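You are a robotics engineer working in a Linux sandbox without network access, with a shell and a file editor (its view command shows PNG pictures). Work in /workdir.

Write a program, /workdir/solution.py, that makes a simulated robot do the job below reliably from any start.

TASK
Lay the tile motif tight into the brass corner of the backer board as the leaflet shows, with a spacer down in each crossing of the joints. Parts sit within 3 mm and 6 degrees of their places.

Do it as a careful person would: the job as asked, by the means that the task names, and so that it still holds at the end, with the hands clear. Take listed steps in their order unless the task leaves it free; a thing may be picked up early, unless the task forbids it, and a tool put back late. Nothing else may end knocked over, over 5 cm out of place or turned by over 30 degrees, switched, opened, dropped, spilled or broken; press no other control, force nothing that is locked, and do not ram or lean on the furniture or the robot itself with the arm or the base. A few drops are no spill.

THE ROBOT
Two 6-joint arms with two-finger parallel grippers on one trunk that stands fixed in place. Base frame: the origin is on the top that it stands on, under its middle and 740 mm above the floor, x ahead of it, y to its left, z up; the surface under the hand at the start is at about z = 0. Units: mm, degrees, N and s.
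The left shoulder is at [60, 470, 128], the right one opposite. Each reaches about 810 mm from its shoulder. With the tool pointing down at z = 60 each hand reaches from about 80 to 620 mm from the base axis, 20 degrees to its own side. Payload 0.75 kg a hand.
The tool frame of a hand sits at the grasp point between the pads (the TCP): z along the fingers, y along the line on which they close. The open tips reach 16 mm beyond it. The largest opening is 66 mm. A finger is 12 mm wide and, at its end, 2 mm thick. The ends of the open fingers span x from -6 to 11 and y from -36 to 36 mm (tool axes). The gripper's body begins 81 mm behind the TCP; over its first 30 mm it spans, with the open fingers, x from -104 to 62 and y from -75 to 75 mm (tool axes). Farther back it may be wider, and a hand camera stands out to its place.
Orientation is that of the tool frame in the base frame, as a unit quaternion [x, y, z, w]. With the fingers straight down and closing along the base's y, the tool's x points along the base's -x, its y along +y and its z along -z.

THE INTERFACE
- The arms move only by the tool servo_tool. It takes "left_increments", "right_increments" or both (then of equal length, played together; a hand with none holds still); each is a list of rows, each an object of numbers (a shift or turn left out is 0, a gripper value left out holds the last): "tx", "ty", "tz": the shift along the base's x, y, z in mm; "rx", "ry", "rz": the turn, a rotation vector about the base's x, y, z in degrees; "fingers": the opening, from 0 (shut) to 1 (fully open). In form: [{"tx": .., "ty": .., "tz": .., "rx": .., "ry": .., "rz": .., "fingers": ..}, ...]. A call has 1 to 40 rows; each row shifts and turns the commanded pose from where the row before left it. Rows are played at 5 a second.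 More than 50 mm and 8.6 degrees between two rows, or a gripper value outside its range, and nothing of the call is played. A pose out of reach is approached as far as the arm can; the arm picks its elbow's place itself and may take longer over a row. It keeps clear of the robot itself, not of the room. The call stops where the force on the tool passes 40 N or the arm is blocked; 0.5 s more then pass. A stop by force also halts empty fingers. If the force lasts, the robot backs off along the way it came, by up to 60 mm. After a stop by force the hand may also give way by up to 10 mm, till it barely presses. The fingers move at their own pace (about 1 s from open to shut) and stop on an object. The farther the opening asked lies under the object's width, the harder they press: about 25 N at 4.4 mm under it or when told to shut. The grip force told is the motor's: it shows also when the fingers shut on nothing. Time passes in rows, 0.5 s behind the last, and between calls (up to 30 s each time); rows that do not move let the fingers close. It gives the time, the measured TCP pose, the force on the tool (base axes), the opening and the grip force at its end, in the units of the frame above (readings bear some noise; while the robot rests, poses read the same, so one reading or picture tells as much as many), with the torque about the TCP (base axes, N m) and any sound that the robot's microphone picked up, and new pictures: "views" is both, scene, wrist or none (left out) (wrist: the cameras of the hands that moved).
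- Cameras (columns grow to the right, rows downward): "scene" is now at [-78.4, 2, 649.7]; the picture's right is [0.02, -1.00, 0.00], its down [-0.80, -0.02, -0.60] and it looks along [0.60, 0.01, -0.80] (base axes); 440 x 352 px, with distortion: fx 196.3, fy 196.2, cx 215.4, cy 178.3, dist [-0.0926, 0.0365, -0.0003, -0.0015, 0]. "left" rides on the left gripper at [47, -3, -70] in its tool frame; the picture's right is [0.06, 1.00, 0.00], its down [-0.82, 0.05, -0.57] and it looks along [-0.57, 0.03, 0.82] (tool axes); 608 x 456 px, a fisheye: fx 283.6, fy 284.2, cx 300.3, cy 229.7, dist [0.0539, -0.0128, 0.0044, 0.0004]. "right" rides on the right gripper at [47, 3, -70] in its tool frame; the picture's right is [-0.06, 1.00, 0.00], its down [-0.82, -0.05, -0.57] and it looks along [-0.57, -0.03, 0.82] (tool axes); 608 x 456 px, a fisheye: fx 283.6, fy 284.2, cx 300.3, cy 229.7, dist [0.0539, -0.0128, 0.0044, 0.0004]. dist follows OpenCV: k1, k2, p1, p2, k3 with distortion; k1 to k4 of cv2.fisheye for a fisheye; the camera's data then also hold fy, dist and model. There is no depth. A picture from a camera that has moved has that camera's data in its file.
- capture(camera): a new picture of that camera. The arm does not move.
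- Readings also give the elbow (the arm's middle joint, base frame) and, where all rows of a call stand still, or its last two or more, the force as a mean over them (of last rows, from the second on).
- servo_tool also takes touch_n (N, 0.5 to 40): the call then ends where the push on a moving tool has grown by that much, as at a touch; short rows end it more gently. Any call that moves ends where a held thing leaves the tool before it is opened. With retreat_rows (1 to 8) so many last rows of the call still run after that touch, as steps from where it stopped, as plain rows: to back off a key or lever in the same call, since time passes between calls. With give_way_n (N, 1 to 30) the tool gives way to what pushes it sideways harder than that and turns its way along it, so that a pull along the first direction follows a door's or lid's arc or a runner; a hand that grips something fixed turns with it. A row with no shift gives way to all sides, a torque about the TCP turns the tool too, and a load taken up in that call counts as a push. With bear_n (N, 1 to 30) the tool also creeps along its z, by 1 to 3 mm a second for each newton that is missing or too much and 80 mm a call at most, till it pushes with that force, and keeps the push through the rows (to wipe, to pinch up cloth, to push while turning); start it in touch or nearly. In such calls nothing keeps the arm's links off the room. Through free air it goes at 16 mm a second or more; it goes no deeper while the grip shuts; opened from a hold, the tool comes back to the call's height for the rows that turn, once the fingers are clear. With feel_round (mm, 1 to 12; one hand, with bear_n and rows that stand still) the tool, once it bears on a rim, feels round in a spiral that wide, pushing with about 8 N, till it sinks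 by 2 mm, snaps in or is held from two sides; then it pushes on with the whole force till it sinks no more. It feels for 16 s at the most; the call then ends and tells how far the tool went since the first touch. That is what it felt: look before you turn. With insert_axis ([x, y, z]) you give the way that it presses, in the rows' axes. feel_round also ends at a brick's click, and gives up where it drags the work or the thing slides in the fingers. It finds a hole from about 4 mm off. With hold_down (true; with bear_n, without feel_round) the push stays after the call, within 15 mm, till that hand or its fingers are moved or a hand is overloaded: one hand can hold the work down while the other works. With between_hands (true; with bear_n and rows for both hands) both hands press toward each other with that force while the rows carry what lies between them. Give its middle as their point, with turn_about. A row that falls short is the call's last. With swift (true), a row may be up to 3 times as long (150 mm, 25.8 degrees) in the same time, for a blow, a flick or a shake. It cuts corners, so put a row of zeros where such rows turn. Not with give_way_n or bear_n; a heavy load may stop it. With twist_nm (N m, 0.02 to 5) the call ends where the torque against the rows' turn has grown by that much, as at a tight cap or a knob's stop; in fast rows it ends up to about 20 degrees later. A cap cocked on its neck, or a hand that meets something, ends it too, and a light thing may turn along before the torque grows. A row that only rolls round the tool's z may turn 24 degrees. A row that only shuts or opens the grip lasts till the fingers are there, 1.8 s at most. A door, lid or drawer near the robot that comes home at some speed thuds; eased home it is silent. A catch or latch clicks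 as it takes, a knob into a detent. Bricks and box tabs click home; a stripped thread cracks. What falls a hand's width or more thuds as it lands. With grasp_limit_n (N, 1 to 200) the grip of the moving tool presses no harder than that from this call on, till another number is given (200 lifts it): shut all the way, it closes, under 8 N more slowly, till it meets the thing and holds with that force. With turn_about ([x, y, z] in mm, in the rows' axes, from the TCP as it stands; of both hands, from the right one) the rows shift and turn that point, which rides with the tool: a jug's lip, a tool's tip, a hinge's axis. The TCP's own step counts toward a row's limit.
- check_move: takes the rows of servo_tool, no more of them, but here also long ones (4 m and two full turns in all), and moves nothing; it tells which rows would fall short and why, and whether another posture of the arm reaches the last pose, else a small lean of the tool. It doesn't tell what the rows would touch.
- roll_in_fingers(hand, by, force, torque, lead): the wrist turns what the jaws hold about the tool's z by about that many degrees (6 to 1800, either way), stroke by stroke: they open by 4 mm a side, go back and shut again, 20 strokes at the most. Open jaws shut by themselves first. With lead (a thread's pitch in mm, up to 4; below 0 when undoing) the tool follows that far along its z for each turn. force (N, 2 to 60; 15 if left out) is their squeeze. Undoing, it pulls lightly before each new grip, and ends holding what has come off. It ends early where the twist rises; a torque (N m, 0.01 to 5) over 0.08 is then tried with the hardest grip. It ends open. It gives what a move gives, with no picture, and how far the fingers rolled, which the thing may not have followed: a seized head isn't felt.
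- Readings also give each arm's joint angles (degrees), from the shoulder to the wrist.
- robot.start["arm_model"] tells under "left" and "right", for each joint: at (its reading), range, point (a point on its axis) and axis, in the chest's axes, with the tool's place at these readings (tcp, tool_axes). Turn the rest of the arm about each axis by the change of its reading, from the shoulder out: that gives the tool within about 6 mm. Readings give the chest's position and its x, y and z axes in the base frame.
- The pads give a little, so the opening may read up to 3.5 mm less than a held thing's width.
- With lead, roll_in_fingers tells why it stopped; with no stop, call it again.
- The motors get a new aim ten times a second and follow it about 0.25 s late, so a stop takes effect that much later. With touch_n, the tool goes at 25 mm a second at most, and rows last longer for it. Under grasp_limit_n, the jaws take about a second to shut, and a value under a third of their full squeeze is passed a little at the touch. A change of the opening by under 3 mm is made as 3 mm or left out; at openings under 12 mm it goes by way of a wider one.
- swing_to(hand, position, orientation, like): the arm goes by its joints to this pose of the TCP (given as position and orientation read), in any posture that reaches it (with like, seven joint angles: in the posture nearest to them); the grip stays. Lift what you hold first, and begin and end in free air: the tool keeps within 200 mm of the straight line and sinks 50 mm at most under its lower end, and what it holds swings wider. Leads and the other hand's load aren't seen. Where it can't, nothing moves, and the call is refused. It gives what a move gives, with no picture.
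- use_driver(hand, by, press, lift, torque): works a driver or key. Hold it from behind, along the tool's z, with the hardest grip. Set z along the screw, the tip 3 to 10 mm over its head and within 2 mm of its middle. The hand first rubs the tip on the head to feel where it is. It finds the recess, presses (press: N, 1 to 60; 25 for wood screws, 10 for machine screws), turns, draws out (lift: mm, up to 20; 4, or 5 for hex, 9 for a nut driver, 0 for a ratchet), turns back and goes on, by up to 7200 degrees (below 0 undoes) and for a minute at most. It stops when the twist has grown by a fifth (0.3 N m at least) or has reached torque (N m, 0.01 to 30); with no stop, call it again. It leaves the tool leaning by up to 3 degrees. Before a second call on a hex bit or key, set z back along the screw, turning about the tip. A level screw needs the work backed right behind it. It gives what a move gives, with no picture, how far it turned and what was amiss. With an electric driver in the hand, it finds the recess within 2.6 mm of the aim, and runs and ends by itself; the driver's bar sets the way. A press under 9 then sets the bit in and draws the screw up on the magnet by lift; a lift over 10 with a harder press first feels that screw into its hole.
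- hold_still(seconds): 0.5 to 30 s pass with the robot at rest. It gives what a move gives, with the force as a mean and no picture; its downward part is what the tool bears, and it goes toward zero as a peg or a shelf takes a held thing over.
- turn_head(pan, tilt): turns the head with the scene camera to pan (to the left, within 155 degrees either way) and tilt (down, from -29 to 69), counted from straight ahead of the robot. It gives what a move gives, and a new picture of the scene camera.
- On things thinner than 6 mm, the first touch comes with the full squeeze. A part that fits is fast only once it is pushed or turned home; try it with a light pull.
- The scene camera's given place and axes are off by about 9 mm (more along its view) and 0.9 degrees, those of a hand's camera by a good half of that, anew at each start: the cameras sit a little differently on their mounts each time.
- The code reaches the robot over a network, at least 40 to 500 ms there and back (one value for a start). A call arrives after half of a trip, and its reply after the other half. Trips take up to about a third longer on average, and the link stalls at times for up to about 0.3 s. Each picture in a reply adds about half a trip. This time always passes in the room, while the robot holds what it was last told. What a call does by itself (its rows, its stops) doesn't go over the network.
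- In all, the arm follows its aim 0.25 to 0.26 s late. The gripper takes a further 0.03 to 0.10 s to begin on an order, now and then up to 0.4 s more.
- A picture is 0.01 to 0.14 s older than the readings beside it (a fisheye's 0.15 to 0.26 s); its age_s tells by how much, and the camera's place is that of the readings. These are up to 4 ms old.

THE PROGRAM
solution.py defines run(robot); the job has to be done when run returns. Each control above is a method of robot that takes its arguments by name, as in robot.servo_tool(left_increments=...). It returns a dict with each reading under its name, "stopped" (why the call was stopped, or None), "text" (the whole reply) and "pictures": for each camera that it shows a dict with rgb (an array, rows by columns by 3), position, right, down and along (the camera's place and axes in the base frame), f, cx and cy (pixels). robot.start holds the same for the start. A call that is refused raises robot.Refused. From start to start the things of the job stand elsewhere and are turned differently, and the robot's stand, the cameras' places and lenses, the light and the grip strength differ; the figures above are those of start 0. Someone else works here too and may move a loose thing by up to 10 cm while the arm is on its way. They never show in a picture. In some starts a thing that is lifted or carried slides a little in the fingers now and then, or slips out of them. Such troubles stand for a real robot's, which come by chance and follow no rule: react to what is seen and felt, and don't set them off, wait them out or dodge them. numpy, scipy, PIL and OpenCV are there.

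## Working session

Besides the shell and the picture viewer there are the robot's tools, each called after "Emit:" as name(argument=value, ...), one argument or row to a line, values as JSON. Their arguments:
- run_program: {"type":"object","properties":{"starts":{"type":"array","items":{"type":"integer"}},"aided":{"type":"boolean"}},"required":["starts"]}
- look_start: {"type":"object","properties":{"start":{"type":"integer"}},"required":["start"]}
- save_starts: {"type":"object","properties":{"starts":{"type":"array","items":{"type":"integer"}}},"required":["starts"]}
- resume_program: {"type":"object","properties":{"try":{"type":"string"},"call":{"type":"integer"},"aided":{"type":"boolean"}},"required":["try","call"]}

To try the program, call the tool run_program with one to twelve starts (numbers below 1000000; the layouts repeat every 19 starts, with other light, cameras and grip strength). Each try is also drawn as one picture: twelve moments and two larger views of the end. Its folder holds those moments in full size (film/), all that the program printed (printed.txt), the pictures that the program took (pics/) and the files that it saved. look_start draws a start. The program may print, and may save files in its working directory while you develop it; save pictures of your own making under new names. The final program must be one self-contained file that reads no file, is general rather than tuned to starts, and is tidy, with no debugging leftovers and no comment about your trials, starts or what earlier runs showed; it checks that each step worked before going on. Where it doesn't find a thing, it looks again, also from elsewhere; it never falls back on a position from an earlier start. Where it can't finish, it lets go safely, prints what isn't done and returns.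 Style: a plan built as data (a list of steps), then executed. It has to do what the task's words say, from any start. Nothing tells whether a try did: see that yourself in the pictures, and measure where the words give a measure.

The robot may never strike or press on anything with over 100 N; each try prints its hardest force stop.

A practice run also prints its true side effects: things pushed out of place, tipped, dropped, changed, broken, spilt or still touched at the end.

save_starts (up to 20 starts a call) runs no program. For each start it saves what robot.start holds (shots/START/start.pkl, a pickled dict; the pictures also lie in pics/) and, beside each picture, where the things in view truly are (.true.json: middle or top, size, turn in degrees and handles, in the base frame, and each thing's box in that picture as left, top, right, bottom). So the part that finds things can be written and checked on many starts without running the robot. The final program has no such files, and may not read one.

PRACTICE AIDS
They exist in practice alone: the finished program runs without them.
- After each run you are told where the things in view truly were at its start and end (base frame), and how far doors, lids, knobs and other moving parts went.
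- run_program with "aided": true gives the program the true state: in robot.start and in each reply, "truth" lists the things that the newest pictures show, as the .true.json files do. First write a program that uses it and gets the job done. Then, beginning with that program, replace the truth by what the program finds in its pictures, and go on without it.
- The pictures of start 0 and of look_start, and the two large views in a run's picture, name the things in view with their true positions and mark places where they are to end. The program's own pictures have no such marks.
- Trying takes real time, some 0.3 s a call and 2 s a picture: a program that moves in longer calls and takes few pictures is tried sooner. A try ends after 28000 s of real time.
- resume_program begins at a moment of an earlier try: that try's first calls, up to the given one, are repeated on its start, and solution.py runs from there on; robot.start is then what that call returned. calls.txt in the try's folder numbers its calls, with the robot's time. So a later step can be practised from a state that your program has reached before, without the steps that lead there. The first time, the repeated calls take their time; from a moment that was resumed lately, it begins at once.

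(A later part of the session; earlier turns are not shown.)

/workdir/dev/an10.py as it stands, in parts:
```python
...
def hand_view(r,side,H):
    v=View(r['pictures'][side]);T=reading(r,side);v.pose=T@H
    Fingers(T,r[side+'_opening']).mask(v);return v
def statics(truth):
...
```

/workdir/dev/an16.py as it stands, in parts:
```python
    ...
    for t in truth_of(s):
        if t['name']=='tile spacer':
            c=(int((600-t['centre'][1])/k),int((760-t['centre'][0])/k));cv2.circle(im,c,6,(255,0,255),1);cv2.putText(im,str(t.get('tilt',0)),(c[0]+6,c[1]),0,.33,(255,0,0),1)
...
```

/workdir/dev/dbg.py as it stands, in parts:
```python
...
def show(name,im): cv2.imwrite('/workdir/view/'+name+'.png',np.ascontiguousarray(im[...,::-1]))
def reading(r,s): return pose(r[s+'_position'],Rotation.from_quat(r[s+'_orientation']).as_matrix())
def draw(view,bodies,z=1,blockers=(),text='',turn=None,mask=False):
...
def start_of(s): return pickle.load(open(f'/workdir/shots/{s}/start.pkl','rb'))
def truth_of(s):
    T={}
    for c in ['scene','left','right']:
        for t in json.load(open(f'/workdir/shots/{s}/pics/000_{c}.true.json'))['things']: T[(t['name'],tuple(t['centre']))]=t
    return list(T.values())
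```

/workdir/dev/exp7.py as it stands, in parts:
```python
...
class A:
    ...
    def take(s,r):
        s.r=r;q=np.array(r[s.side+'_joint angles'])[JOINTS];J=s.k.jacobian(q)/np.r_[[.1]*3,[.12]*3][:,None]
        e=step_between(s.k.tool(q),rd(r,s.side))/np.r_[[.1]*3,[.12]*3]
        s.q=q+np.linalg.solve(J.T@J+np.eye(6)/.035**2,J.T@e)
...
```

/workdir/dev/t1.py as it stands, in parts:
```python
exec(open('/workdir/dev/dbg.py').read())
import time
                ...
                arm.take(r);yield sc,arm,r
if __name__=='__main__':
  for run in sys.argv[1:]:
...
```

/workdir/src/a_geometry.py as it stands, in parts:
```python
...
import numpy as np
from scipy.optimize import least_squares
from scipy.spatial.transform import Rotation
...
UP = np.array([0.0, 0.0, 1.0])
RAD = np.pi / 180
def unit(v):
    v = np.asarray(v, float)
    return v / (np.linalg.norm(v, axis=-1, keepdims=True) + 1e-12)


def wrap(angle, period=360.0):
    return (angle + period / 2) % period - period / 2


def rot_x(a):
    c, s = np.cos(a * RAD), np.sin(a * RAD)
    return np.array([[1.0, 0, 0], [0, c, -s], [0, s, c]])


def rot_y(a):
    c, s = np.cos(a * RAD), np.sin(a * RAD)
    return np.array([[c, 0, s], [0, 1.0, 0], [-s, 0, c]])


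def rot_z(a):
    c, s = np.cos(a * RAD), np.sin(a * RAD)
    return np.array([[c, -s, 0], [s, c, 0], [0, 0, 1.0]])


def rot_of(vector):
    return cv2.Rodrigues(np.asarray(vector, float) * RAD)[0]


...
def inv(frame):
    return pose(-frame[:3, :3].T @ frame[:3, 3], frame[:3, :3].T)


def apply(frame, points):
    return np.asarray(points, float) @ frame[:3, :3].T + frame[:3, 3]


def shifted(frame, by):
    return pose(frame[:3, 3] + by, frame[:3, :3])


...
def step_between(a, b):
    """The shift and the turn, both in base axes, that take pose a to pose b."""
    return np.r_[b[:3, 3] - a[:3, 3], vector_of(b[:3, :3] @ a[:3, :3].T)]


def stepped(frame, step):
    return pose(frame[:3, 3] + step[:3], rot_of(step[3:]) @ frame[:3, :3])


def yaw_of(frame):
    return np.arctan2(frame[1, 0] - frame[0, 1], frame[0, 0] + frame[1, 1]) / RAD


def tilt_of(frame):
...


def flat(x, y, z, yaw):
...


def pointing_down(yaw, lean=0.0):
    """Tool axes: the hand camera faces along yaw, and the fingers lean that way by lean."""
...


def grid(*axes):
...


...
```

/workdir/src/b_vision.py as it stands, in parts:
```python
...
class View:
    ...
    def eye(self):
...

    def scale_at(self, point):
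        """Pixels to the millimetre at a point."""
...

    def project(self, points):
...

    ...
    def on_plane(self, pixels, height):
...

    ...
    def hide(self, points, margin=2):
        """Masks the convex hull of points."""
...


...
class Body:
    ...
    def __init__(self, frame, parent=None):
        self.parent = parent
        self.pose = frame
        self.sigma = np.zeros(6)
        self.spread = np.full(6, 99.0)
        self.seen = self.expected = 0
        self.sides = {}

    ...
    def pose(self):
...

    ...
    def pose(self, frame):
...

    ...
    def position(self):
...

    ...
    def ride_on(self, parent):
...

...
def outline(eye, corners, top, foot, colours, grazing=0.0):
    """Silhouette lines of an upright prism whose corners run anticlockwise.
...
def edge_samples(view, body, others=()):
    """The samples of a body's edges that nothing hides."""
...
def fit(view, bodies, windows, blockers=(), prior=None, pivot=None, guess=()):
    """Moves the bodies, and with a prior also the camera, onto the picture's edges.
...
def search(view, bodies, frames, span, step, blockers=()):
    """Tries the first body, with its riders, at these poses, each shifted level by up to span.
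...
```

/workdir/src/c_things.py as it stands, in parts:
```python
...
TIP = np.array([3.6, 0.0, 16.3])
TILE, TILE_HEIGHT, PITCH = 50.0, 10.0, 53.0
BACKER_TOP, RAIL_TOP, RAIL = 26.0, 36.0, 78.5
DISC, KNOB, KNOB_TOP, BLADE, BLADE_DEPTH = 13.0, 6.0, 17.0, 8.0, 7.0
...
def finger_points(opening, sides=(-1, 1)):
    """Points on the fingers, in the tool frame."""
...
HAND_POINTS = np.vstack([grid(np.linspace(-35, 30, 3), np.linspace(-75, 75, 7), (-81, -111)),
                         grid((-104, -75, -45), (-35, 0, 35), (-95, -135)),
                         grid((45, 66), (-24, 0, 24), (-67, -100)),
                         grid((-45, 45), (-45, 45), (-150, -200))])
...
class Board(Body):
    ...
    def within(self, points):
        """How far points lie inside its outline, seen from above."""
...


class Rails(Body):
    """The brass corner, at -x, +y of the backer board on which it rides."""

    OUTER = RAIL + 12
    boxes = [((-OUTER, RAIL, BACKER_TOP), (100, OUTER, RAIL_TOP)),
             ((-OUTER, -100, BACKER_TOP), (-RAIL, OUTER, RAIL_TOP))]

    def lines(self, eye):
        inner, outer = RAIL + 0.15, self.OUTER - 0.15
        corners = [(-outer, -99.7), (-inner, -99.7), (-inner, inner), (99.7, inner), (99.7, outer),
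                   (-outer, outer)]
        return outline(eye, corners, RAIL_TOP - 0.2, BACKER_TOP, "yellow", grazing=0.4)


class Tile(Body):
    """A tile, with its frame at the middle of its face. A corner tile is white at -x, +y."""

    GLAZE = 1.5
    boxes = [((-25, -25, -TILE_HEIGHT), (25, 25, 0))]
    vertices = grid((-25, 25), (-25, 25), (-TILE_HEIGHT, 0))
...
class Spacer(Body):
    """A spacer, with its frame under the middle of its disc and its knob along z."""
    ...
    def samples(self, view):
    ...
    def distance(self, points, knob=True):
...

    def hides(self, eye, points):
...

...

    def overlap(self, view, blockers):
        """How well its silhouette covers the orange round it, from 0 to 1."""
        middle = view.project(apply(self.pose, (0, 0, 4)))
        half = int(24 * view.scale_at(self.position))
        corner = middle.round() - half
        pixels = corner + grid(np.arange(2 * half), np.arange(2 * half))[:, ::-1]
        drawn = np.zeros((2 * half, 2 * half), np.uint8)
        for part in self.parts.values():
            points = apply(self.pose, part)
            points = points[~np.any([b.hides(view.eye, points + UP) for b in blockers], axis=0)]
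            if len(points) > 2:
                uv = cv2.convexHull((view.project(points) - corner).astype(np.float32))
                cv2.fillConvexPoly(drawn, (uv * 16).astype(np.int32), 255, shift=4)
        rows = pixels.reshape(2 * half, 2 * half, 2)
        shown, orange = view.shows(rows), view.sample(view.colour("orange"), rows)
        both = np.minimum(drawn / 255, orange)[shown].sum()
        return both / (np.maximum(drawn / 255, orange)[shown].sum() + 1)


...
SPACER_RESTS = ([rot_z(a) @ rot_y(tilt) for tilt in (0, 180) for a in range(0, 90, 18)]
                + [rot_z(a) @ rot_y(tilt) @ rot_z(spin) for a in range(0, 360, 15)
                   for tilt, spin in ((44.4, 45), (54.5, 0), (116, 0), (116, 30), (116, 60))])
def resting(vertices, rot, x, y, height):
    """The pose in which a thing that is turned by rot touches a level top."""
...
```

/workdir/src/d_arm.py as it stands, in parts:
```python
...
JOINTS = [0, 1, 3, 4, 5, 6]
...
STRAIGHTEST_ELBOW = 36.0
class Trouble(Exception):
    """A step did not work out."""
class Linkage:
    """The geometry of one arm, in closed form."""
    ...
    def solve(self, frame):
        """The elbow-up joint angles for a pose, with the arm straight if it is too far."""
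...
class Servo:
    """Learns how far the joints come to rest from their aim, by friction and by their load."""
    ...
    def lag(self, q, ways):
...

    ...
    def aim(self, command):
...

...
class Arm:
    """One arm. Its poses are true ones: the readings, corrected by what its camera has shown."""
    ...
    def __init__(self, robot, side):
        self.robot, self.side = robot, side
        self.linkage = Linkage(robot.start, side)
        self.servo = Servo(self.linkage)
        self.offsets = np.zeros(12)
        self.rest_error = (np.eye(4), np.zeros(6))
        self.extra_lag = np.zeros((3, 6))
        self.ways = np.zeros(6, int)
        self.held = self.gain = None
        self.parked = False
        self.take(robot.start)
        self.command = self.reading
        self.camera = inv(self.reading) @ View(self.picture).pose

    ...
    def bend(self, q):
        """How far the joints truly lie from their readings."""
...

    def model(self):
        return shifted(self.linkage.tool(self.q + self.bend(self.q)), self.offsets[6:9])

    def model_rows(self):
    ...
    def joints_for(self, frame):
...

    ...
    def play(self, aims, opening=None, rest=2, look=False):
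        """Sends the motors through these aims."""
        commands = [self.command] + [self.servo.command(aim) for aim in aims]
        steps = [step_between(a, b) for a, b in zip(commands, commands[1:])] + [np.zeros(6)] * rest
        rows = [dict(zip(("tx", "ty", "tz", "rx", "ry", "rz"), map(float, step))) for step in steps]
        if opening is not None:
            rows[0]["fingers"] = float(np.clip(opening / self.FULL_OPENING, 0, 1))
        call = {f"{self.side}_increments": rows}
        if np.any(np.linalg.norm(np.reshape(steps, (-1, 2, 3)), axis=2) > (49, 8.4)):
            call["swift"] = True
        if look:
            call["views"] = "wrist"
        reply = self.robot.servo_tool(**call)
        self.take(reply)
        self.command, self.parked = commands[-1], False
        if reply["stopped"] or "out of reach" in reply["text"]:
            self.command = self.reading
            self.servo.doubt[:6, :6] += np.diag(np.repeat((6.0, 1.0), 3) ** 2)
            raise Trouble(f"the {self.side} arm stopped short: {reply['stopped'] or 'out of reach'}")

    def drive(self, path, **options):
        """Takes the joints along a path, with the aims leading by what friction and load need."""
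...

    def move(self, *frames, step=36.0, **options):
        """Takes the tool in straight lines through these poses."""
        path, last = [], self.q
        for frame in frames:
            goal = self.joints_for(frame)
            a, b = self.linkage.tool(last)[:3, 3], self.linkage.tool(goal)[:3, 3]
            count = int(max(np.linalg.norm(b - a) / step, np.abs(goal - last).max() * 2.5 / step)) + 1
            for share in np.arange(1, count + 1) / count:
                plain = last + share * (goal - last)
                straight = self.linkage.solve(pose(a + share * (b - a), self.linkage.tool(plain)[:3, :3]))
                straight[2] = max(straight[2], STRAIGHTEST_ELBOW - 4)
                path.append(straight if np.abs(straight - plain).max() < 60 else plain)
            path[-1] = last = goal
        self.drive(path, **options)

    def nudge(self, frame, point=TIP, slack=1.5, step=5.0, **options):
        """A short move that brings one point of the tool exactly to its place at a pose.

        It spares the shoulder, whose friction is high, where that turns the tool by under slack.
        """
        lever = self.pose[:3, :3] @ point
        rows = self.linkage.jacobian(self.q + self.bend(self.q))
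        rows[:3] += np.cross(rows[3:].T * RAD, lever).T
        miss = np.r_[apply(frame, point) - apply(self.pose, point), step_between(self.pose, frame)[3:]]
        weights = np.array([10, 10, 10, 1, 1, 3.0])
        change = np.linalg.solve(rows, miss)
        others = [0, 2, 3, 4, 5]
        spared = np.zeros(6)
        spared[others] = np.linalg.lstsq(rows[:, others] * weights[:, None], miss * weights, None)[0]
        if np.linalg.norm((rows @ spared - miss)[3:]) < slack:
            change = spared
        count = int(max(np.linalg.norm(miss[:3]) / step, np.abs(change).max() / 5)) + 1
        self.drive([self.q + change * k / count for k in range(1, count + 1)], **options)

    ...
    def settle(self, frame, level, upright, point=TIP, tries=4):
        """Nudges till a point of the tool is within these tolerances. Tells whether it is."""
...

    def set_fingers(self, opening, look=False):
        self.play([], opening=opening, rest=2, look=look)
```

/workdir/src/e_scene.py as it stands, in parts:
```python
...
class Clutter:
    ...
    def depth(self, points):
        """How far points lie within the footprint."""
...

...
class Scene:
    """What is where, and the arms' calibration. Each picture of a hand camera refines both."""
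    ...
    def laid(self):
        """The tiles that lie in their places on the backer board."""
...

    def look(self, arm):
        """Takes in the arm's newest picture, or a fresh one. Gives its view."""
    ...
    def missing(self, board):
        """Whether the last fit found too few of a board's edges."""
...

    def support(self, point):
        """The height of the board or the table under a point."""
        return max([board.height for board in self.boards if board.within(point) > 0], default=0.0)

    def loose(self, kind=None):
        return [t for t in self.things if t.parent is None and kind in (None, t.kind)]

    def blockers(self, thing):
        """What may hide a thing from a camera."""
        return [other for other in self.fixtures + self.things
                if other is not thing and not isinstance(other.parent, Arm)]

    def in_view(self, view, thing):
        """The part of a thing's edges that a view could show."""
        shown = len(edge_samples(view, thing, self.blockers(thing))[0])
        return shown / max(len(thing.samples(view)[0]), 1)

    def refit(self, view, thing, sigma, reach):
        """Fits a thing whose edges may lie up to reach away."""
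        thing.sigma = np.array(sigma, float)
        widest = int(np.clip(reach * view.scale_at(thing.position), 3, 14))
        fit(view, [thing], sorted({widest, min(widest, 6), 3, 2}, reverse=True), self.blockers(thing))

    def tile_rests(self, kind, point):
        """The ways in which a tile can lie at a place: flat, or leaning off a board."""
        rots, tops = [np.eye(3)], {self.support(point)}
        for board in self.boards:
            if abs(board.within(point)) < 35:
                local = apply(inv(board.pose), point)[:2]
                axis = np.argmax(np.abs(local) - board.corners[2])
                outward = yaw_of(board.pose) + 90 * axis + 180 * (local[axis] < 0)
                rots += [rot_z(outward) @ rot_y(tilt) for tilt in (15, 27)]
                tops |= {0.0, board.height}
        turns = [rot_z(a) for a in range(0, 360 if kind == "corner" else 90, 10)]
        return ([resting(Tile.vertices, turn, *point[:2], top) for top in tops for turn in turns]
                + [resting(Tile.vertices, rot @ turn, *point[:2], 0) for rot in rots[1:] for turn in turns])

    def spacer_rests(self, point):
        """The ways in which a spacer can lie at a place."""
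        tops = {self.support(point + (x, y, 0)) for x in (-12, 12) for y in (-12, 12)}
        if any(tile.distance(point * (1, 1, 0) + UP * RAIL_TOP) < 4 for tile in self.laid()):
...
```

```bash
cd /workdir; python3 - <<'E'
s=open('src/d_arm.py').read()
old=s[s.index('    def move(self, *frames'):s.index('    def nudge(')]
new='''    def path(self, frames, step):
        """The joint angles that take the tool in straight lines through these poses."""
        path, last = [], self.q
        for frame in frames:
            goal = self.joints_for(frame)
            a, b = self.linkage.tool(last)[:3, 3], self.linkage.tool(goal)[:3, 3]
            count = int(max(np.linalg.norm(b - a) / step, np.abs(goal - last).max() * 2.5 / step)) + 1
            for share in np.arange(1, count + 1) / count:
                plain = last + share * (goal - last)
                turned = self.linkage.tool(plain)[:3, :3]
                straight = self.linkage.solve(pose(a + share * (b - a), turned))
                straight[2] = max(straight[2], STRAIGHTEST_ELBOW - 4)
                path.append(straight if np.abs(straight - plain).max() < 60 else plain)
            path[-1] = last = goal
        return path

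    def move(self, *frames, step=12.0, **options):
        self.drive(self.path(frames, step), **options)

'''
s=s.replace(old,new)
s=s.replace('''    def model(self):
        return shifted(self.linkage.tool(self.q + self.bend(self.q)), self.offsets[6:9])
''','''    def model(self, q=None):
        q = self.q if q is None else q
        return shifted(self.linkage.tool(q + self.bend(q)), self.offsets[6:9])
''')
s=s.replace('''        reply = self.robot.servo_tool(**call)
''','''        try:
            reply = self.robot.servo_tool(**call)
        except self.robot.Refused as refusal:
            raise Trouble(f"a move of the {self.side} arm was refused") from refusal
''')
s=s.replace('''    def set_fingers(self, opening, look=False):
        self.play([], opening=opening, rest=2, look=look)
''','''    def set_fingers(self, opening, look=False):
        self.play([], opening=opening, rest=2, look=look)

    def grips(self, width):
        return self.grip_force > 5 and -5 < self.opening - width < 2.5

    def points(self, opening=None):
        """Points on the fingers and on what they hold, in the tool frame."""
        points = finger_points(self.opening if opening is None else opening)
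        return np.vstack([points, apply(self.held.local, self.held.hull)]) if self.held else points
''')
open('src/d_arm.py','w').write(s)

s=open('src/e_scene.py').read()
i=s.index('    def support(self')
s=s[:i]+'''    def support(self, point):
        """The height of the laid tiles, the board or the table under a point."""
        if any(tile.distance((*point[:2], RAIL_TOP - 1)) < 3 for tile in self.laid()):
            return RAIL_TOP
        return max([board.height for board in self.boards if board.within(point) > 0], default=0.0)

    def loose(self, kind=None):
        return [t for t in self.things if t.parent is None and kind in (None, t.kind)]

    def standing(self, *but):
        """All that is not in a hand, but for these."""
        return [body for body in self.fixtures + self.things
                if body not in but and not isinstance(body.parent, Arm)]

    def room(self, points, *but):
        """How far points stay from the table and from all that stands on it, but for these."""
        middle = points.mean(0)
        reach = np.linalg.norm(points - middle, axis=1).max() + 90
        near = [b for b in self.standing(*but)
                if b in self.fixtures or np.linalg.norm(b.position - middle) < reach]
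        return min(points[:, 2].min(), self.clutter.distance(points).min(),
                   *(body.distance(points).min() for body in near))

    def in_view(self, view, thing):
        """The part of a thing's edges that a view could show."""
        shown = len(edge_samples(view, thing, self.standing())[0])
        return shown / max(len(thing.samples(view)[0]), 1)

    def refit(self, view, thing, sigma, reach):
        """Fits a thing whose edges may lie up to reach away."""
        kept, thing.sigma = thing.sigma, np.array(sigma, float)
        widest = int(np.clip(reach * view.scale_at(thing.position), 3, 14))
        windows = sorted({widest, min(widest, 6), 3, 2}, reverse=True)
        fit(view, [thing], windows, () if isinstance(thing.parent, Arm) else self.standing())
        thing.sigma = kept

    def see_held(self, view, thing):
        """Finds how a thing sits between the fingers, and masks it."""
        first, found = thing.local, []
        if thing.kind == "spacer":
            for spin in range(0, 90, 10):
                thing.local = first @ flat(0, 0, 0, spin - 40)
                self.refit(view, thing, (2, 1, 2, 4, 8, 4), 3)
                found.append((thing.overlap(view) + 0.1 * thing.share, thing.local))
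        else:
            for slide in ((0, 0, 0), (5, 0, 0), (-5, 0, 0)):
                thing.local = shifted(first, slide)
                self.refit(view, thing, (4, 1, 2, 2, 6, 1.5), 5)
                found.append((thing.share, thing.local))
                if thing.share > 0.85:
                    break
        thing.match, thing.local = max(found, key=lambda pair: pair[0])
        if thing.match < 0.55:
            thing.local = first
        thing.mask(view, 4)

    def tile_rests(self, kind, point):
        """The ways in which a tile can lie at a place: flat, or leaning off a board."""
        leans, tops = [], {self.support(point + (x, y, 0)) for x in (-15, 15) for y in (-15, 15)}
        for board in self.boards:
            if abs(board.within(point)) < 35:
                local = apply(inv(board.pose), point)[:2]
                axis = np.argmax(np.abs(local) - board.corners[2])
                outward = yaw_of(board.pose) + 90 * axis + 180 * (local[axis] < 0)
                leans += [rot_z(outward) @ rot_y(tilt) for tilt in (15, 27)]
        turns = [rot_z(a) for a in range(0, 360 if kind == "corner" else 90, 10)]
        return [resting(Tile.vertices, lean @ turn, *point[:2], top) for turn in turns
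                for lean, top in [(np.eye(3), top) for top in tops] + [(lean, 0) for lean in leans]]

    def spacer_rests(self, point):
        """The ways in which a spacer can lie at a place, or hang in a hole or a crossing."""
        tops = {self.support(point + (x, y, 0)) for x in (-12, 12) for y in (-12, 12)}
        return ([resting(Spacer.vertices, rot, *point[:2], top) for top in tops for rot in SPACER_RESTS]
                + [pose((*point[:2], top)) for top in tops if top > 20])

    def tile_at(self, view, kinds, point):
        """The tile that best explains a patch of colour, if any does."""
        found = []
        for kind in kinds:
            frames = self.tile_rests(kind, point)
            for frame in search(view, [Tile(frames[0], kind)], frames, 21, 3, self.standing())[:4]:
                found.append(Tile(frame, kind))
                self.refit(view, found[-1], (3, 3, 1.5, 6, 6, 5), 4)
        tile = max(found, key=lambda t: 2 * t.seen - t.expected)
        return tile if self.level_tile(view, tile) else None

    def level_tile(self, view, tile):
        """Takes a fitted tile to lie flat if it nearly does. Tells whether the view bears it out."""
        fitted, seen, top = tile.pose, tile.seen, self.support(tile.position) + TILE_HEIGHT
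        if tilt_of(fitted) < 9 and abs(fitted[2, 3] - top) < 5:
            tile.pose = flat(*view.on_plane(view.project(tile.position), top)[0], yaw_of(fitted))
            self.refit(view, tile, (2, 2, 0.5, 0.3, 0.3, 3), 2)
            if tile.seen < 0.9 * seen:
                tile.pose = fitted
                self.refit(view, tile, (2, 2, 1, 2, 2, 2), 1)
        return tile.share > 0.65 and sum(count > 2 for count in tile.sides.values()) > 2

    def spacer_at(self, view, point):
        """The spacer that best explains a patch of orange, if any does."""
        found, frames = [], self.spacer_rests(point)
        for frame in search(view, [Spacer(frames[0])], frames, 10.5, 1.5, self.standing())[:14]:
            found.append(Spacer(frame))
            self.refit(view, found[-1], (2, 2, 0.5, 2, 2, 8), 2)
            found[-1].match = found[-1].overlap(view, self.standing())
        spacer = max(found, key=lambda s: s.match + 0.1 * s.share)
        return spacer if spacer.match > 0.62 else None

    def locate(self, view, thing):
        """Finds a loose thing again near where it was, or else forgets it. Tells which."""
        first = thing.pose
        self.things.remove(thing)
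        if thing.kind == "spacer":
            found = self.spacer_at(view, thing.position)
        else:
            self.refit(view, thing, (3, 3, 1.5, 4, 4, 4), 4)
            found = thing if self.level_tile(view, thing) and thing.share > 0.8 else self.tile_at(
                view, (thing.kind,), first[:3, 3])
        if found:
            thing.pose = found.pose
            self.things.append(thing)
        return bool(found)

    def update(self, view):
        """Checks the loose things that a view shows well, and adds those that are not known."""
        for thing in self.loose():
            if self.is_near(view, thing.position, 0.95) and self.in_view(view, thing) > 0.85:
                self.locate(view, thing)
        shown = view.hidden.copy()
        for thing in [*self.things, self.rails]:
            thing.mask(view, 3)
        unexplained, view.hidden = view.hidden < 0.5, shown
        for colour, kinds in (("blue", ("blue", "corner")), ("teal", ("teal",)),
                              ("yellow", ("yellow",)), ("orange", ())):
            patches = ((view.colour(colour, 3) > 0.55) & unexplained).astype(np.uint8)
            _, _, stats, middles = cv2.connectedComponentsWithStats(patches)
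            for area, pixel in sorted(zip(stats[1:, 4], map(tuple, middles[1:])), reverse=True):
                point = view.on_plane(pixel, self.support(view.on_plane(pixel, 20)[0]) + 10)[0]
                if (150 < area / view.scale_at(point) ** 2 < (3500 if kinds else 1000)
                        and self.is_near(view, point, 0.7) and self.is_free(point)):
                    thing = self.tile_at(view, kinds, point) if kinds else self.spacer_at(view, point)
                    if thing and self.in_view(view, thing) > 0.6 and self.is_free(thing.position):
                        self.things.append(thing)

    @staticmethod
    def is_near(view, point, scale):
        return view.scale_at(point) > scale and unit(view.eye - point)[2] > 0.45

    def is_free(self, point):
        return self.clutter.depth(point) < 0 and all(t.distance(point) > 4 for t in self.things)
'''
open('src/e_scene.py','w').write(s)

s=open('src/c_things.py').read()
s=s.replace('''        return outline(eye, corners, RAIL_TOP - 0.2, BACKER_TOP, "yellow", grazing=0.4)
''','''        return outline(eye, corners, RAIL_TOP - 0.2, BACKER_TOP, "yellow", grazing=0.4)

    def mask(self, view, margin):
        for low, high in self.boxes:
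            along = np.subtract(high, low) * (np.subtract(high, low) > 50) / 8
            for i in range(8):
                view.hide(apply(self.pose, grid(*zip(low + i * along, high - (7 - i) * along))), margin)
''')
s=s.replace('''    def overlap(self, view, blockers):''','''    def overlap(self, view, blockers=()):''')
s=s.replace('''            points = points[~np.any([b.hides(view.eye, points + UP) for b in blockers], axis=0)]
''','''            for other in blockers:
                if other is not self and other.distance(self.position) < 40:
                    points = points[~other.hides(view.eye, points + UP)]
''')
open('src/c_things.py','w').write(s)
s=open('src/b_vision.py').read()
s=s.replace('''        self.seen = self.expected = 0
''','''        self.seen = self.expected = self.match = 0
''')
open('src/b_vision.py','w').write(s)
E
cat > src/f_work.py <<'E'
# ---------------------------------------------------------------------------------- the work

# The motif row by row from the brass corner: each tile's kind, and how it may be turned.
ANY_WAY = (0, 90, 180, 270)
MOTIF = {(0, 0): ("corner", (0,)), (0, 1): ("teal", ANY_WAY), (0, 2): ("corner", (270,)),
         (1, 0): ("blue", ANY_WAY), (1, 1): ("yellow", ANY_WAY), (1, 2): ("blue", ANY_WAY),
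         (2, 0): ("corner", (90,)), (2, 1): ("teal", ANY_WAY), (2, 2): ("corner", (180,))}
CROSSINGS = [(0, 0), (0, 1), (1, 0), (1, 1)]
# Down the rows and along them, in the backer's axes.
OUTWARD = np.array([[0.0, -1.0, 0.0], [1.0, 0.0, 0.0]])
# Tiles are laid with joints a little wide, to take the spacers, and are closed up afterwards.
FIRST_PLACE, LAYING_PITCH = -53.2, 53.6

# Where the hands look from, as x, y to the hand's own side, and the way that the camera faces.
LOOKOUTS = [(210, 290, 0), (330, 300, 0), (440, 300, 0)]
MORE_LOOKOUTS = [(480, 400, 30), (330, 450, 60), (170, 380, 100), (200, 160, -110),
                 (420, 150, -40), (330, 300, -90), (380, 280, 150), (330, 60, -70)]


def held_at(point, rot):
    """The pose of a tool that is turned by rot and has its fingertips at a point."""
    return pose(point - rot @ TIP, rot)


def raised(frame, by):
    return shifted(frame, UP * by)


def tile_grip(turn, lean):
    """The tool's pose in the frame of a tile that it holds."""
    return held_at(UP * (0.04 * abs(lean) - 6.3), pointing_down(turn, lean))


def spacer_grip(height, turn, lean):
    """The tool's pose in the frame of a spacer that it holds at a height."""
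    rot = pointing_down(turn, lean)
    return held_at(UP * height + 4 * rot[:, 2], rot)


def cheapest(options, what):
    """The rest of the (cost, ...) option that costs least."""
    best = min(options, key=lambda option: option[0], default=(np.inf,))
    if not np.isfinite(best[0]):
        raise Trouble(f"no hand can {what}")
    return best[1:]


class Worker:
    """The skills of the job. Each checks its outcome and raises Trouble if that is not right."""

    def __init__(self, robot):
        self.robot, self.scene = robot, Scene(robot)
        self.arms, self.backer = self.scene.arms, self.scene.backer
        self.tiles, self.spacers = {}, {}

    # -- moving about

    def cost(self, arm, frame, points, *but, margin=1.0):
        """How awkward and how tight a pose is for a hand, and the way down to it."""
        strain = arm.strain(frame) + arm.strain(raised(frame, 45))
        if not np.isfinite(strain):
            return np.inf
        body = self.scene.room(apply(frame, HAND_POINTS))
        above_ground = np.vstack([apply(raised(frame, z), points) for z in (0, 10)])
        tips = self.scene.room(above_ground, *but) - margin
        if body < 8 or tips < 0:
            return np.inf
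        return strain + np.clip(1 - body / 30, 0, 1) + np.clip(1 - tips / 3, 0, 1)

    def travel(self, arm, goal, opening=None, look=True):
        """Takes a hand to a pose, as low as clears everything on the way."""
        for other in self.arms:
            if other is not arm:
                self.park(other)
        self.cruise(arm, goal, opening, look)
        return self.scene.look(arm) if look else None

    def cruise(self, arm, goal, opening=None, look=False):
        points = np.vstack([arm.points(), arm.points(opening), HAND_POINTS])
        for height in range(60, 260, 15):
            start, end = (raised(f, max(height - f[2, 3], 0)) for f in (arm.pose, goal))
            path = arm.path([start, end], 36)
            rising = len(arm.path([start], 36))
            if all(self.scene.room(apply(arm.model(q), points)) > 14 for q in path[rising - 1:]):
                break
        arm.drive(arm.path([start, end, goal], 36), opening=opening, look=look)

    def park(self, arm):
        if not arm.parked:
            goal = pose((270, -440 * arm.linkage.sign, 200), pointing_down(0))
            if self.scene.clutter is None:
                arm.move(goal, step=36)
            else:
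                self.cruise(arm, goal)
            arm.parked = True

    def reach(self, arm, frame, point=TIP):
        """A short move. Gives the view from its end."""
        arm.nudge(frame, point, look=True)
        return self.scene.look(arm)

    # -- finding things

    def find_boards(self):
        for arm in self.arms:
            self.park(arm)
        self.scene.find_boards(self.robot.capture(camera="scene")["pictures"]["scene"])

    def survey(self):
        """Looks over the backer and the parts with both hands, and further while any is missing."""
        x, y = self.backer.position[:2]
        for further in (False, True):
            for arm in self.arms[::1 if further else -1]:
                side = -arm.linkage.sign
                for spot in MORE_LOOKOUTS if further else [(x, y * side + 50, 0), *LOOKOUTS]:
                    frame = pose((spot[0], spot[1] * side, 180), pointing_down(spot[2] * side))
                    if np.isfinite(arm.strain(frame)) and not (further and self.all_known()):
                        self.scene.update(self.travel(arm, frame, Arm.FULL_OPENING))

    def all_known(self):
        kinds = [thing.kind for thing in self.scene.things]
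        wanted = [kind for kind, _ in MOTIF.values()] + ["spacer"] * len(CROSSINGS)
        return all(kinds.count(kind) >= wanted.count(kind) for kind in wanted)

    def find_again(self, view, thing):
        if not self.scene.locate(view, thing):
            self.scene.update(view)
            raise Trouble(f"a {thing.kind} part is not where it was")

    # -- taking and putting down

    def close_on(self, arm, thing, grip, width):
        """From just above a thing, takes it and lifts it."""
        frame = thing.pose @ grip
        arm.nudge(frame)
        if not arm.settle(frame, 2.0, 1.0):
            raise Trouble(f"the fingers do not get down round a {thing.kind} part")
        arm.set_fingers(0)
        if not arm.grips(width):
            arm.set_fingers(min(width + 12, Arm.FULL_OPENING))
            raise Trouble(f"the fingers missed a {thing.kind} part")
        slide = (inv(arm.pose) @ thing.pose - inv(grip))[:3, 3] * (1, 0, 1)
        thing.parent, thing.local = arm, shifted(inv(grip), slide)
        arm.held, arm.held_width = thing, width
        arm.move(raised(arm.pose, 32), step=8, look=True)
        self.scene.look(arm)
        self.check_hold(arm)

    @staticmethod
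    def check_hold(arm):
        if not arm.grips(arm.held_width) or arm.held.match < 0.55:
            raise Trouble(f"a {arm.held.kind} part has slipped")

    def carry(self, arm, place):
        """Takes the held thing to just above a pose, which place() gives as the view changes."""
        self.travel(arm, raised(place(), 32) @ inv(arm.held.local))
        self.check_hold(arm)

    def lower(self, arm, place, height, level, upright):
        """Brings the held thing to a height over its place, within these tolerances."""
        for _ in range(6):
            goal, point = raised(place(), height) @ inv(arm.held.local), arm.held.local[:3, 3]
            self.reach(arm, goal, point)
            self.check_hold(arm)
            miss = step_between(arm.held.pose, raised(place(), height))
            if np.hypot(*miss[:2]) < level and abs(miss[2]) < upright and np.abs(miss[3:]).max() < 3:
                return
        raise Trouble(f"a {arm.held.kind} part does not get to its place")

    def let_go(self, arm, spare, parent=None):
        """Opens the fingers by a little and lifts them clear. Gives the view from there."""
        thing = arm.held
        arm.set_fingers(arm.held_width + spare)
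        thing.ride_on(parent)
        arm.held = None
        arm.nudge(raised(arm.pose, 22), step=4, look=True)
        return self.scene.look(arm)

    # -- tiles

    def take_tile(self, arm, tile, grip):
        normal = tile.pose[:3, 2]
        self.find_again(self.travel(arm, shifted(tile.pose @ grip, 45 * normal), Arm.FULL_OPENING), tile)
        arm.move(shifted(tile.pose @ grip, 15 * normal), look=True)
        self.find_again(self.scene.look(arm), tile)
        if np.linalg.norm(arm.miss(shifted(tile.pose @ grip, 15 * normal))) > 4:
            arm.settle(shifted(tile.pose @ grip, 15 * normal), 2.0, 3.0)
        self.close_on(arm, tile, grip, TILE)

    def wanted(self, slot):
        """How far from the backer's middle a tile is to lie, down the rows and along them."""
        wanted = FIRST_PLACE + LAYING_PITCH * np.array(slot)
        for axis, before in enumerate([(slot[0] - 1, slot[1]), (slot[0], slot[1] - 1)]):
            if before in self.tiles:
                wanted[axis] = max(wanted[axis], self.lies(before)[axis] + PITCH + 0.2)
        return wanted

    def lies(self, slot):
        return OUTWARD @ self.tiles[slot].local[:3, 3]

    def landing(self, slot, turn, grip):
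        """Where a tile is set down: short of its place, with room for the finger on the inside."""
        rot = rot_z(turn) @ grip[:3, :3]
        finger_room = 3.0 + 0.07 * tilt_of(grip @ pose(rot=rot_x(180)))
        gaps = np.where(np.equal(slot, 0), 4.5, 2.0) + (finger_room + 0.5) * np.abs(OUTWARD @ rot[:, 1])
        return self.backer.pose @ pose((self.wanted(slot) + gaps) @ OUTWARD + UP * RAIL_TOP, rot_z(turn))

    def tile_ways(self, tile, slot):
        """The ways to take a tile to a slot, as (cost, arm, grip, turn)."""
        ways = []
        for arm, way, lean in itertools.product(self.arms, ANY_WAY, (0, 12, -12, 24, -24)):
            grip = tile_grip(way, lean)
            taking = self.cost(arm, tile.pose @ grip, finger_points(Arm.FULL_OPENING), tile)
            for turn in MOTIF[slot][1] if np.isfinite(taking) else ():
                frame = self.landing(slot, turn, grip) @ grip
                laying = arm.strain(frame) + arm.strain(raised(frame, 45))
                if np.isfinite(laying) and self.scene.room(apply(frame, HAND_POINTS)) > 12:
                    ways.append((taking + laying + (lean / 35) ** 2, arm, grip, turn))
        return ways

    def choose_tile(self, slot):
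        """Shares the loose tiles of a kind out among its open slots. Gives this slot's tile."""
        kind = MOTIF[slot][0]
        tiles = self.scene.loose(kind)
        if not tiles:
            raise Trouble(f"no {kind} tile is to be seen")
        slots = [s for s in MOTIF if MOTIF[s][0] == kind and s not in self.tiles and s != slot]
        slots = [slot, *slots][:len(tiles)]
        costs = [[min([way[0] for way in self.tile_ways(tile, s)], default=50 + 10 * (s == slot))
                  for tile in tiles] for s in slots]
        return tiles[linear_sum_assignment(costs)[1][0]]

    def place_tile(self, slot):
        tile = self.choose_tile(slot)
        arm, grip, turn = cheapest(self.tile_ways(tile, slot), "take a tile to its place")
        self.take_tile(arm, tile, grip)

        def place():
            return self.landing(slot, turn, grip)

        self.carry(arm, place)
        self.lower(arm, place, 13, 1.8, 2.5)
        self.lower(arm, place, 0.4, 2.2, 0.9)
        view = self.let_go(arm, 3.5)
        self.find_again(view, tile)
        tile.ride_on(self.backer)
        tile.local = flat(*tile.local[:2, 3], RAIL_TOP, yaw_of(tile.local))
        tile.sigma = np.array([0.5, 0.5, 0, 0, 0, 0.6])
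        self.tiles[slot] = tile

    def skew(self, slot):
        return wrap(yaw_of(self.tiles[slot].local), 90)

    def push_tile(self, slot, axis, to):
        """Sets one fingertip down behind a tile and closes the jaws till the tile lies at to."""
        tile, out = self.tiles[slot], OUTWARD[axis]

        def fingertip(side, opening):
            return TIP + (0, side * opening / 2, 0)

        def stance(side, lean):
            facing = np.arctan2(out[1], out[0]) / RAD - 90 * side
            rot = pointing_down(facing, lean) @ rot_x(15 * side)
            point = tile.local[:3, 3] + out * (TILE / 2 + 4) + UP * (0.04 * abs(lean) - 7)
            return self.backer.pose @ pose(point - rot @ fingertip(side, Arm.FULL_OPENING), rot)

        def effort(arm, side, lean):
            frame, points = stance(side, lean), finger_points(Arm.FULL_OPENING)
            turning = abs(arm.joints_for(frame)[5] - arm.q[5]) / 400
            return (self.cost(arm, frame, points, tile, self.backer, margin=0.5)
                    + (lean / 25) ** 2 + turning + arm.parked)

        choices = itertools.product(self.arms, (-1, 1), (0, 10, -10, 20, -20, 30, -30))
        arm, side, lean = cheapest([(effort(*c), *c) for c in choices], "push a tile")
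        point = fingertip(side, Arm.FULL_OPENING)
        self.travel(arm, raised(stance(side, lean), 16), Arm.FULL_OPENING)
        arm.settle(raised(stance(side, lean), 16), 2.0, 4.0, point)
        arm.nudge(stance(side, lean), point)
        if not arm.settle(stance(side, lean), 2.5, 1.0, point):
            raise Trouble("a finger does not get down behind a tile")
        self.scene.look(arm)
        short = 0.5
        for _ in range(4):
            left = self.lies(slot)[axis] - to
            if left < 0.3:
                break
            goal = to + (short if left > 1.2 else 0)
            tool = inv(self.backer.pose) @ arm.pose
            rate = out @ tool[:3, 1] * side / 2
            opening = (goal + TILE / 2 + arm.push_error - out @ apply(tool, TIP)) / rate
            if arm.opening - opening < 3.5:
                arm.set_fingers(min(arm.opening + 4, Arm.FULL_OPENING))
            arm.set_fingers(opening, look=True)
            tile.local = shifted(tile.local, out * (goal - self.lies(slot)[axis]))
            tile.sigma = np.array([2.0, 2.0, 0, 0, 0, 2.5])
            self.scene.look(arm)
            tile.sigma = np.array([0.5, 0.5, 0, 0, 0, 0.6])
            if tile.share < 0.5:
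                raise Trouble("a pushed tile is not where it should be")
            arm.push_error += 0.6 * np.clip(goal - self.lies(slot)[axis], -1, 1)
        arm.set_fingers(min(arm.opening + 6, Arm.FULL_OPENING))
        arm.nudge(raised(arm.pose, 20), step=7)

    def lay_tile(self, slot):
        if slot not in self.tiles:
            self.place_tile(slot)
        for _ in range(5):
            left = self.lies(slot) - self.wanted(slot)
            if left.max() < 0.5:
                return
            self.push_tile(slot, left.argmax(), self.wanted(slot)[left.argmax()])
        raise Trouble("a tile does not close up to its place")

    # -- spacers

    def spacer_ways(self, spacer, crossing):
        """The ways to take a spacer by its knob straight to a crossing, as (cost, arm, grip)."""
        ways = []
        for arm, turn, lean in itertools.product(self.arms, range(0, 360, 15), (28, 34, 22)):
            grip = spacer_grip(10, turn, lean)
            frame = spacer.pose @ grip
            if frame[2, 2] < -0.72 and np.isfinite(arm.strain(self.seats(arm, crossing, grip)[0] @ grip)):
                cost = self.cost(arm, frame, finger_points(24), spacer) + abs(lean - 28) / 20
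                ways.append((cost + 3 * (1 + frame[2, 2]) + 2 * abs(frame[2, 1]) + arm.parked, arm, grip))
        return ways

    def crossing(self, crossing):
        """The middle of the opening between four tiles, in the backer's frame."""
        inner = {(i, j): self.tiles[crossing[0] + i, crossing[1] + j] for i in (0, 1) for j in (0, 1)}
        middle = np.mean([tile.local[:3, 3] for tile in inner.values()], axis=0)
        corners = np.array([OUTWARD @ min(apply(tile.local, Tile.vertices[1::2]),
                                          key=lambda corner: np.linalg.norm(corner - middle))
                            for tile in inner.values()])
        before = np.array(list(inner)) == 0
        low, high = np.where(before, corners, -99).max(0), np.where(before, 99, corners).min(0)
        return (low + high) / 2 @ OUTWARD + UP * RAIL_TOP

    def seats(self, arm, crossing, grip):
        """The four poses of a spacer in a crossing, the easiest for the hand first."""
        seats = [self.backer.pose @ pose(self.crossing(crossing), rot_z(turn)) for turn in ANY_WAY]
        return sorted(seats, key=lambda seat: arm.strain(seat @ grip) + arm.strain(raised(seat, 45) @ grip))

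    def righting_ways(self, spacer):
        """The ways to take a spacer by its rim or knob so as to set it down more upright."""
        ways, axis = [], spacer.pose[:3, 2]
        for arm, (height, width) in itertools.product(self.arms, ((1, 2 * DISC), (10, 2 * KNOB))):
            for turn, lean in itertools.product(range(0, 360, 10), range(0, 181, 8)):
                grip = spacer_grip(height, turn, lean)
                for frame in (spacer.pose @ grip, spacer.pose @ grip @ pose(2 * TIP * (1, 0, 0), rot_z(180))):
                    if frame[2, 2] < -0.74 and abs(frame[2, 1]) < 0.3 and (height == 1 or lean < 50):
                        cost = self.cost(arm, frame, finger_points(width + 12), spacer)
                        cost += max(lean - 70, 0) / 8 + 3 * abs(frame[2, 1]) + 2 * (1 + frame[2, 2])
                        ways.append((cost + arm.parked, arm, inv(spacer.pose) @ frame, width))
        return ways

    def face_spacer(self, arm, spacer, frame, width):
        """Looks at a spacer from over it. Tells whether it lies as it was thought to."""
        before = spacer.pose
        view = self.travel(arm, shifted(frame, -30 * frame[:3, 2]), width + 20)
        self.find_again(view, spacer)
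        return before[:3, 2] @ spacer.pose[:3, 2] > np.cos(14 * RAD), before

    def take_spacer(self, arm, spacer, grip, width):
        """Takes a spacer, unless it turns out to lie otherwise. Tells whether it did."""
        for back, opening in ((34, width + 24), (14, width + 12)):
            before, frame = spacer.pose, spacer.pose @ grip
            goal = shifted(frame, -back * frame[:3, 2])
            if back > 20:
                view = self.travel(arm, goal, opening)
            else:
                arm.move(goal, opening=opening, look=True)
                view = self.scene.look(arm)
            self.find_again(view, spacer)
            tipping = np.cross(before[:3, 2], spacer.pose[:3, 2])
            if before[:3, 2] @ spacer.pose[:3, 2] < np.cos(14 * RAD):
                return False
            grip = inv(spacer.pose) @ pose(spacer.position, rot_of(tipping / RAD) @ before[:3, :3]) @ grip
        self.close_on(arm, spacer, grip, width)
        return True

    def set_down(self, arm):
        """Puts what a hand holds on a free place, as upright as the hand can."""
        thing, places = arm.held, []
        grip, board = inv(thing.local), self.scene.boards[2]
        spots = [apply(board.pose, (0, y, board.height)) for y in range(-90, 91, 30)]
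        spots += [apply(self.scene.boards[1].pose, (x, y, 12)) for x, y in grid((-70, 0, 70), (-90, 0, 90))]
        spots = [s for s in spots if all(t.distance(s) > 45 for t in self.scene.loose())]
        for turn, lean in itertools.product(range(0, 360, 30), range(-40, 41, 4)):
            rot = pointing_down(turn, lean) @ thing.local[:3, :3]
            tilt = max(tilt_of(rot) - 42, 0) if thing.kind == "spacer" else tilt_of(rot)
            for spot in spots:
                place = resting(thing.vertices, rot, *spot)
                cost = tilt / 5 + (lean / 40) ** 2 + np.linalg.norm(spot - thing.position) / 200
                places.append((cost + arm.strain(place @ grip), place))
        places = sorted(places, key=lambda pair: pair[0])[:60]
        points = finger_points(arm.held_width + 10)
        place, = cheapest([(cost + self.cost(arm, place @ grip, points), place) for cost, place in places],
                          "set a part down")
        self.carry(arm, lambda: place)
        self.lower(arm, lambda: place, 0.8, 4.0, 1.2)
        self.find_again(self.let_go(arm, 12), thing)

    def fetch_spacer(self, crossing):
        """Takes a spacer by its knob, after righting one if need be. Gives the hand."""
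        for _ in range(8):
            spacers = self.scene.loose("spacer")
            if not spacers:
                raise Trouble("no spacer is to be seen")
            ways = [(*way, s) for s in spacers for way in self.spacer_ways(s, crossing)]
            if any(np.isfinite(way[0]) for way in ways):
                arm, grip, spacer = cheapest(ways, "take a spacer")
                if self.take_spacer(arm, spacer, grip, 2 * KNOB):
                    return arm
            else:
                ways = [(*way, s) for s in spacers for way in self.righting_ways(s)]
                arm, grip, width, spacer = cheapest(ways, "right a spacer")
                if self.take_spacer(arm, spacer, grip, width):
                    self.set_down(arm)
        raise Trouble("no spacer gets into the fingers")

    def set_spacer(self, crossing):
        if crossing in self.spacers:
            return
        arm = self.fetch_spacer(crossing)
        spacer = arm.held
        first = inv(self.backer.pose) @ self.seats(arm, crossing, inv(spacer.local))[0] @ inv(spacer.local)

        def place():
            turn = 90 * np.round(yaw_of(first @ spacer.local) / 90)
            return self.backer.pose @ pose(self.crossing(crossing), rot_z(turn))

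        self.carry(arm, place)
        for _ in range(5):
            self.lower(arm, place, BLADE_DEPTH + 2.5, 0.7, 1.2)
            self.reach(arm, raised(place(), 1.0) @ inv(spacer.local), spacer.local[:3, 3])
            self.check_hold(arm)
            if spacer.position[2] < RAIL_TOP + 4:
                break
        else:
            raise Trouble("a spacer does not go into its crossing")
        self.lower(arm, place, -0.3, 2.0, 1.2)
        view = self.let_go(arm, 12, self.backer)
        spacer.pose = place()
        self.scene.refit(view, spacer, (1.5, 1.5, 1.5, 3, 3, 0.1), 3)
        if spacer.share < 0.6 or spacer.position[2] > RAIL_TOP + 2 or tilt_of(spacer.pose) > 5:
            spacer.ride_on(None)
            raise Trouble("a spacer is not down in its crossing")
        self.spacers[crossing] = spacer

    # -- finishing, and getting out of trouble

    def close_up(self):
        """Pushes the outer tiles in, where the joints are still wide."""
        for axis, line in itertools.product((0, 1), range(3)):
            slot = (line, 2) if axis else (2, line)
            if self.lies(slot)[axis] > PITCH + 0.8:
                self.push_tile(slot, axis, PITCH + 0.1)

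    def clear_hands(self):
        for arm in self.arms:
            self.park(arm)

    def recover(self):
        """Lifts the hands, puts down what they still hold, and looks at everything anew."""
        for arm in self.arms:
            if arm.held and not arm.grips(arm.held_width):
                self.scene.things.remove(arm.held)
                arm.held = None
            if not arm.parked:
                arm.move(raised(arm.pose, 30), step=8)
            if arm.held:
                self.set_down(arm)
        self.survey()


E
cat > src/g_plan.py <<'E'
# ---------------------------------------------------------------------------------- the plan

TRIES = 4
PLAN = [
    ("find the boards", Worker.find_boards, ()),
    ("find the parts", Worker.survey, ()),
    *[(f"lay the {kind} tile in row {row + 1}, column {column + 1}", Worker.lay_tile, ((row, column),))
      for (row, column), (kind, _) in MOTIF.items()],
    *[(f"set spacer {i + 1}", Worker.set_spacer, (crossing,)) for i, crossing in enumerate(CROSSINGS)],
    ("close up the joints", Worker.close_up, ()),
    ("clear the hands", Worker.clear_hands, ()),
]


def carry_out(worker, name, skill, arguments):
    """Does one step, starting over where it goes wrong. Tells whether it got done."""
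    for attempt in range(TRIES):
        try:
            if attempt:
                worker.recover()
            skill(worker, *arguments)
            return True
        except Trouble as trouble:
            print(f"{name}: {trouble}")
    return False


def run(robot):
    worker = Worker(robot)
    for done, step in enumerate(PLAN):
        if not carry_out(worker, *step):
            print("Not done:", "; ".join(name for name, _, _ in PLAN[done:]))
            return
    print("The motif is laid and its spacers are set.")
E
sed -i 's/from scipy.optimize import least_squares/from scipy.optimize import linear_sum_assignment/' src/a_geometry.py
sed -i 's/        self.held = self.gain = None/        self.held = self.gain = None\n        self.held_width = self.push_error = 0.0/' src/d_arm.py
```

```text
(no output)
```

```bash
cd /workdir; cat > dev/mock.py <<'E'
exec(open('/workdir/dev/dbg.py').read())
import time,traceback
class Fake:
    class Refused(Exception): pass
    def __init__(s,n):
        s.start=start_of(n);s.n=n;s.state={k:v for k,v in s.start.items() if k.startswith(('left_','right_'))};s.t=0;s.pics=0;s.calls=0
        s.sv={d:Servo(Linkage(s.start,d)) for d in('left','right')};s.cmd={d:reading(s.start,d) for d in s.sv};s.rng=np.random.default_rng(n)
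    def capture(s,camera): return s.start
    def servo_tool(s,views=None,swift=False,**kw):
        (k,rows),=kw.items();d=k.split('_')[0];assert 1<=len(rows)<=40,len(rows);s.calls+=1;s.t+=len(rows)*.2+.8;s.pics+=bool(views)
        q=np.array(s.state[d+'_joint angles'])[JOINTS];sv=s.sv[d]
        for r in rows:
            st=np.array([r[a] for a in('tx','ty','tz','rx','ry','rz')]);m=3 if swift else 1
            assert np.linalg.norm(st[:3])<50*m and np.linalg.norm(st[3:])<8.6*m,st
            s.cmd[d]=stepped(s.cmd[d],st);aim=sv.aim(s.cmd[d])
            q=np.clip(q,aim-sv.lag(q,np.ones(6)),aim-sv.lag(q,-np.ones(6)))
            q=np.clip(q,aim-sv.lag(q,np.ones(6)),aim-sv.lag(q,-np.ones(6)))
            if 'fingers' in r:
                o=r['fingers']*66;s.state[d+'_grip_force']=0
                if o==0: o=s.width-1;s.state[d+'_grip_force']=25
                s.state[d+'_opening']=o
        T=sv.linkage.tool(q);J=np.zeros(7);J[JOINTS]=q
        s.state.update({d+'_position':T[:3,3],d+'_orientation':Rotation.from_matrix(T[:3,:3]).as_quat(),d+'_joint angles':J})
        return dict(s.state,stopped=None,text='')
def setup(n,move=(0,0)):
    rb=Fake(n);w=Worker(rb);sc=w.scene;T=truth_of(n);sc.find_boards(rb.start['pictures']['scene'])
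    for b,nm in zip(sc.boards,('backer board','tile parts board','spacer parts board')):
        t=[t for t in T if t['name']==nm]
        if t:b.pose=flat(*t[0]['centre'][:2],0,t[0]['yaw'])
    sc.backer.pose=shifted(sc.backer.pose,(*move,0))
    plain=sorted([t for t in T if t['name']=='plain tile'],key=lambda t:t['centre'][1]);kinds=['teal','blue']+list(rb.rng.permutation(['teal','blue','yellow']))
    for t in T:
        c=np.array(t['centre'])
        if t['name'].endswith(' tile'):
            R=rot_z(t['yaw'])
            if t['tilt']:
                b=sc.boards[1];l=apply(inv(b.pose),c)[:2];ax=np.argmax(abs(l)-b.corners[2]);o=yaw_of(b.pose)+90*ax+180*(l[ax]<0);R=rot_z(o)@rot_y(t['tilt'])@rot_z(t['yaw']-o)
            sc.things.append(Tile(pose(c+5*R[:,2],R),'corner' if 'corner' in t['name'] else kinds[plain.index(t)]))
        if t['name']=='tile spacer':
            R=rot_z(rb.rng.uniform(0,360))@rot_y(t['tilt'])@rot_z(45*(t['tilt']==44));sc.things.append(Spacer(pose(c-5*R[:,2],R)))
    while not w.all_known():
        ks=[t.kind for t in sc.things]
        for k,m in(('corner',4),('teal',2),('blue',2),('yellow',1),('spacer',4)):
            if ks.count(k)<m:
                p=apply(sc.boards[2 if k=='spacer' else 1].pose,(*rb.rng.uniform(-90,90,2),0))
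                if all(t.distance(p+UP*20)>45 for t in sc.things): sc.things.append(Spacer(pose(p+UP*24)) if k=='spacer' else Tile(pose(p+UP*22),k))
    def look(arm):
        if arm.held: arm.held.match=1
        for t in sc.things:t.seen=t.expected=50
    def locate(v,t):
        if t.kind=='spacer' and 20<tilt_of(t.pose)<70: t.pose=resting(t.vertices,rot_z(np.arctan2(t.pose[1,2],t.pose[0,2])/RAD)@rot_y(54.5),*t.position[:2],sc.support(t.position))
        elif t.kind=='spacer' and 70<tilt_of(t.pose)<150: t.pose=resting(t.vertices,rot_z(np.arctan2(t.pose[1,2],t.pose[0,2])/RAD)@rot_y(116),*t.position[:2],sc.support(t.position))
        return True
    sc.look=look;sc.locate=locate;sc.update=lambda v:None;sc.refit=lambda *a:None;sc.find_boards=lambda p:None
    co=w.close_on
    def close_on(arm,thing,grip,width):
        rb.width=width;rb.notes.append('%s%s%d'%(arm.side[0],thing.kind[0],tilt_of(thing.pose)));co(arm,thing,grip,width)
    rb.notes=[];w.close_on=close_on
    return rb,w
if __name__=='__main__':
  for a in sys.argv[1:]:
    n,*mv=map(int,a.split(','));rb,w=setup(n,mv or (0,0));t0=time.time()
    for step in PLAN:
        try: step[1](w,*step[2])
        except Trouble as e: print('  ',step[0],e);break
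    print(a,'sim %.0f s, %d calls, %d pics, cpu %.0f'%(rb.t,rb.calls,rb.pics,time.time()-t0),' '.join(rb.notes))
E
python3 dev/mock.py 0 1 5
```

```text
0 sim 605 s, 310 calls, 171 pics, cpu 10 rc0 rt0 lc29 rb0 ly0 lb0 lc0 lt0 lc0 rs0 rs0 rs54 rs54
   lay the corner tile in row 1, column 1 no hand can push a tile
1 sim 66 s, 28 calls, 18 pics, cpu 1 lc19
   lay the corner tile in row 3, column 3 no hand can take a tile to its place
5 sim 408 s, 208 calls, 112 pics, cpu 6 lc0 lt15 rc0 lb0 ly0 rb0 lc0 rt0
```

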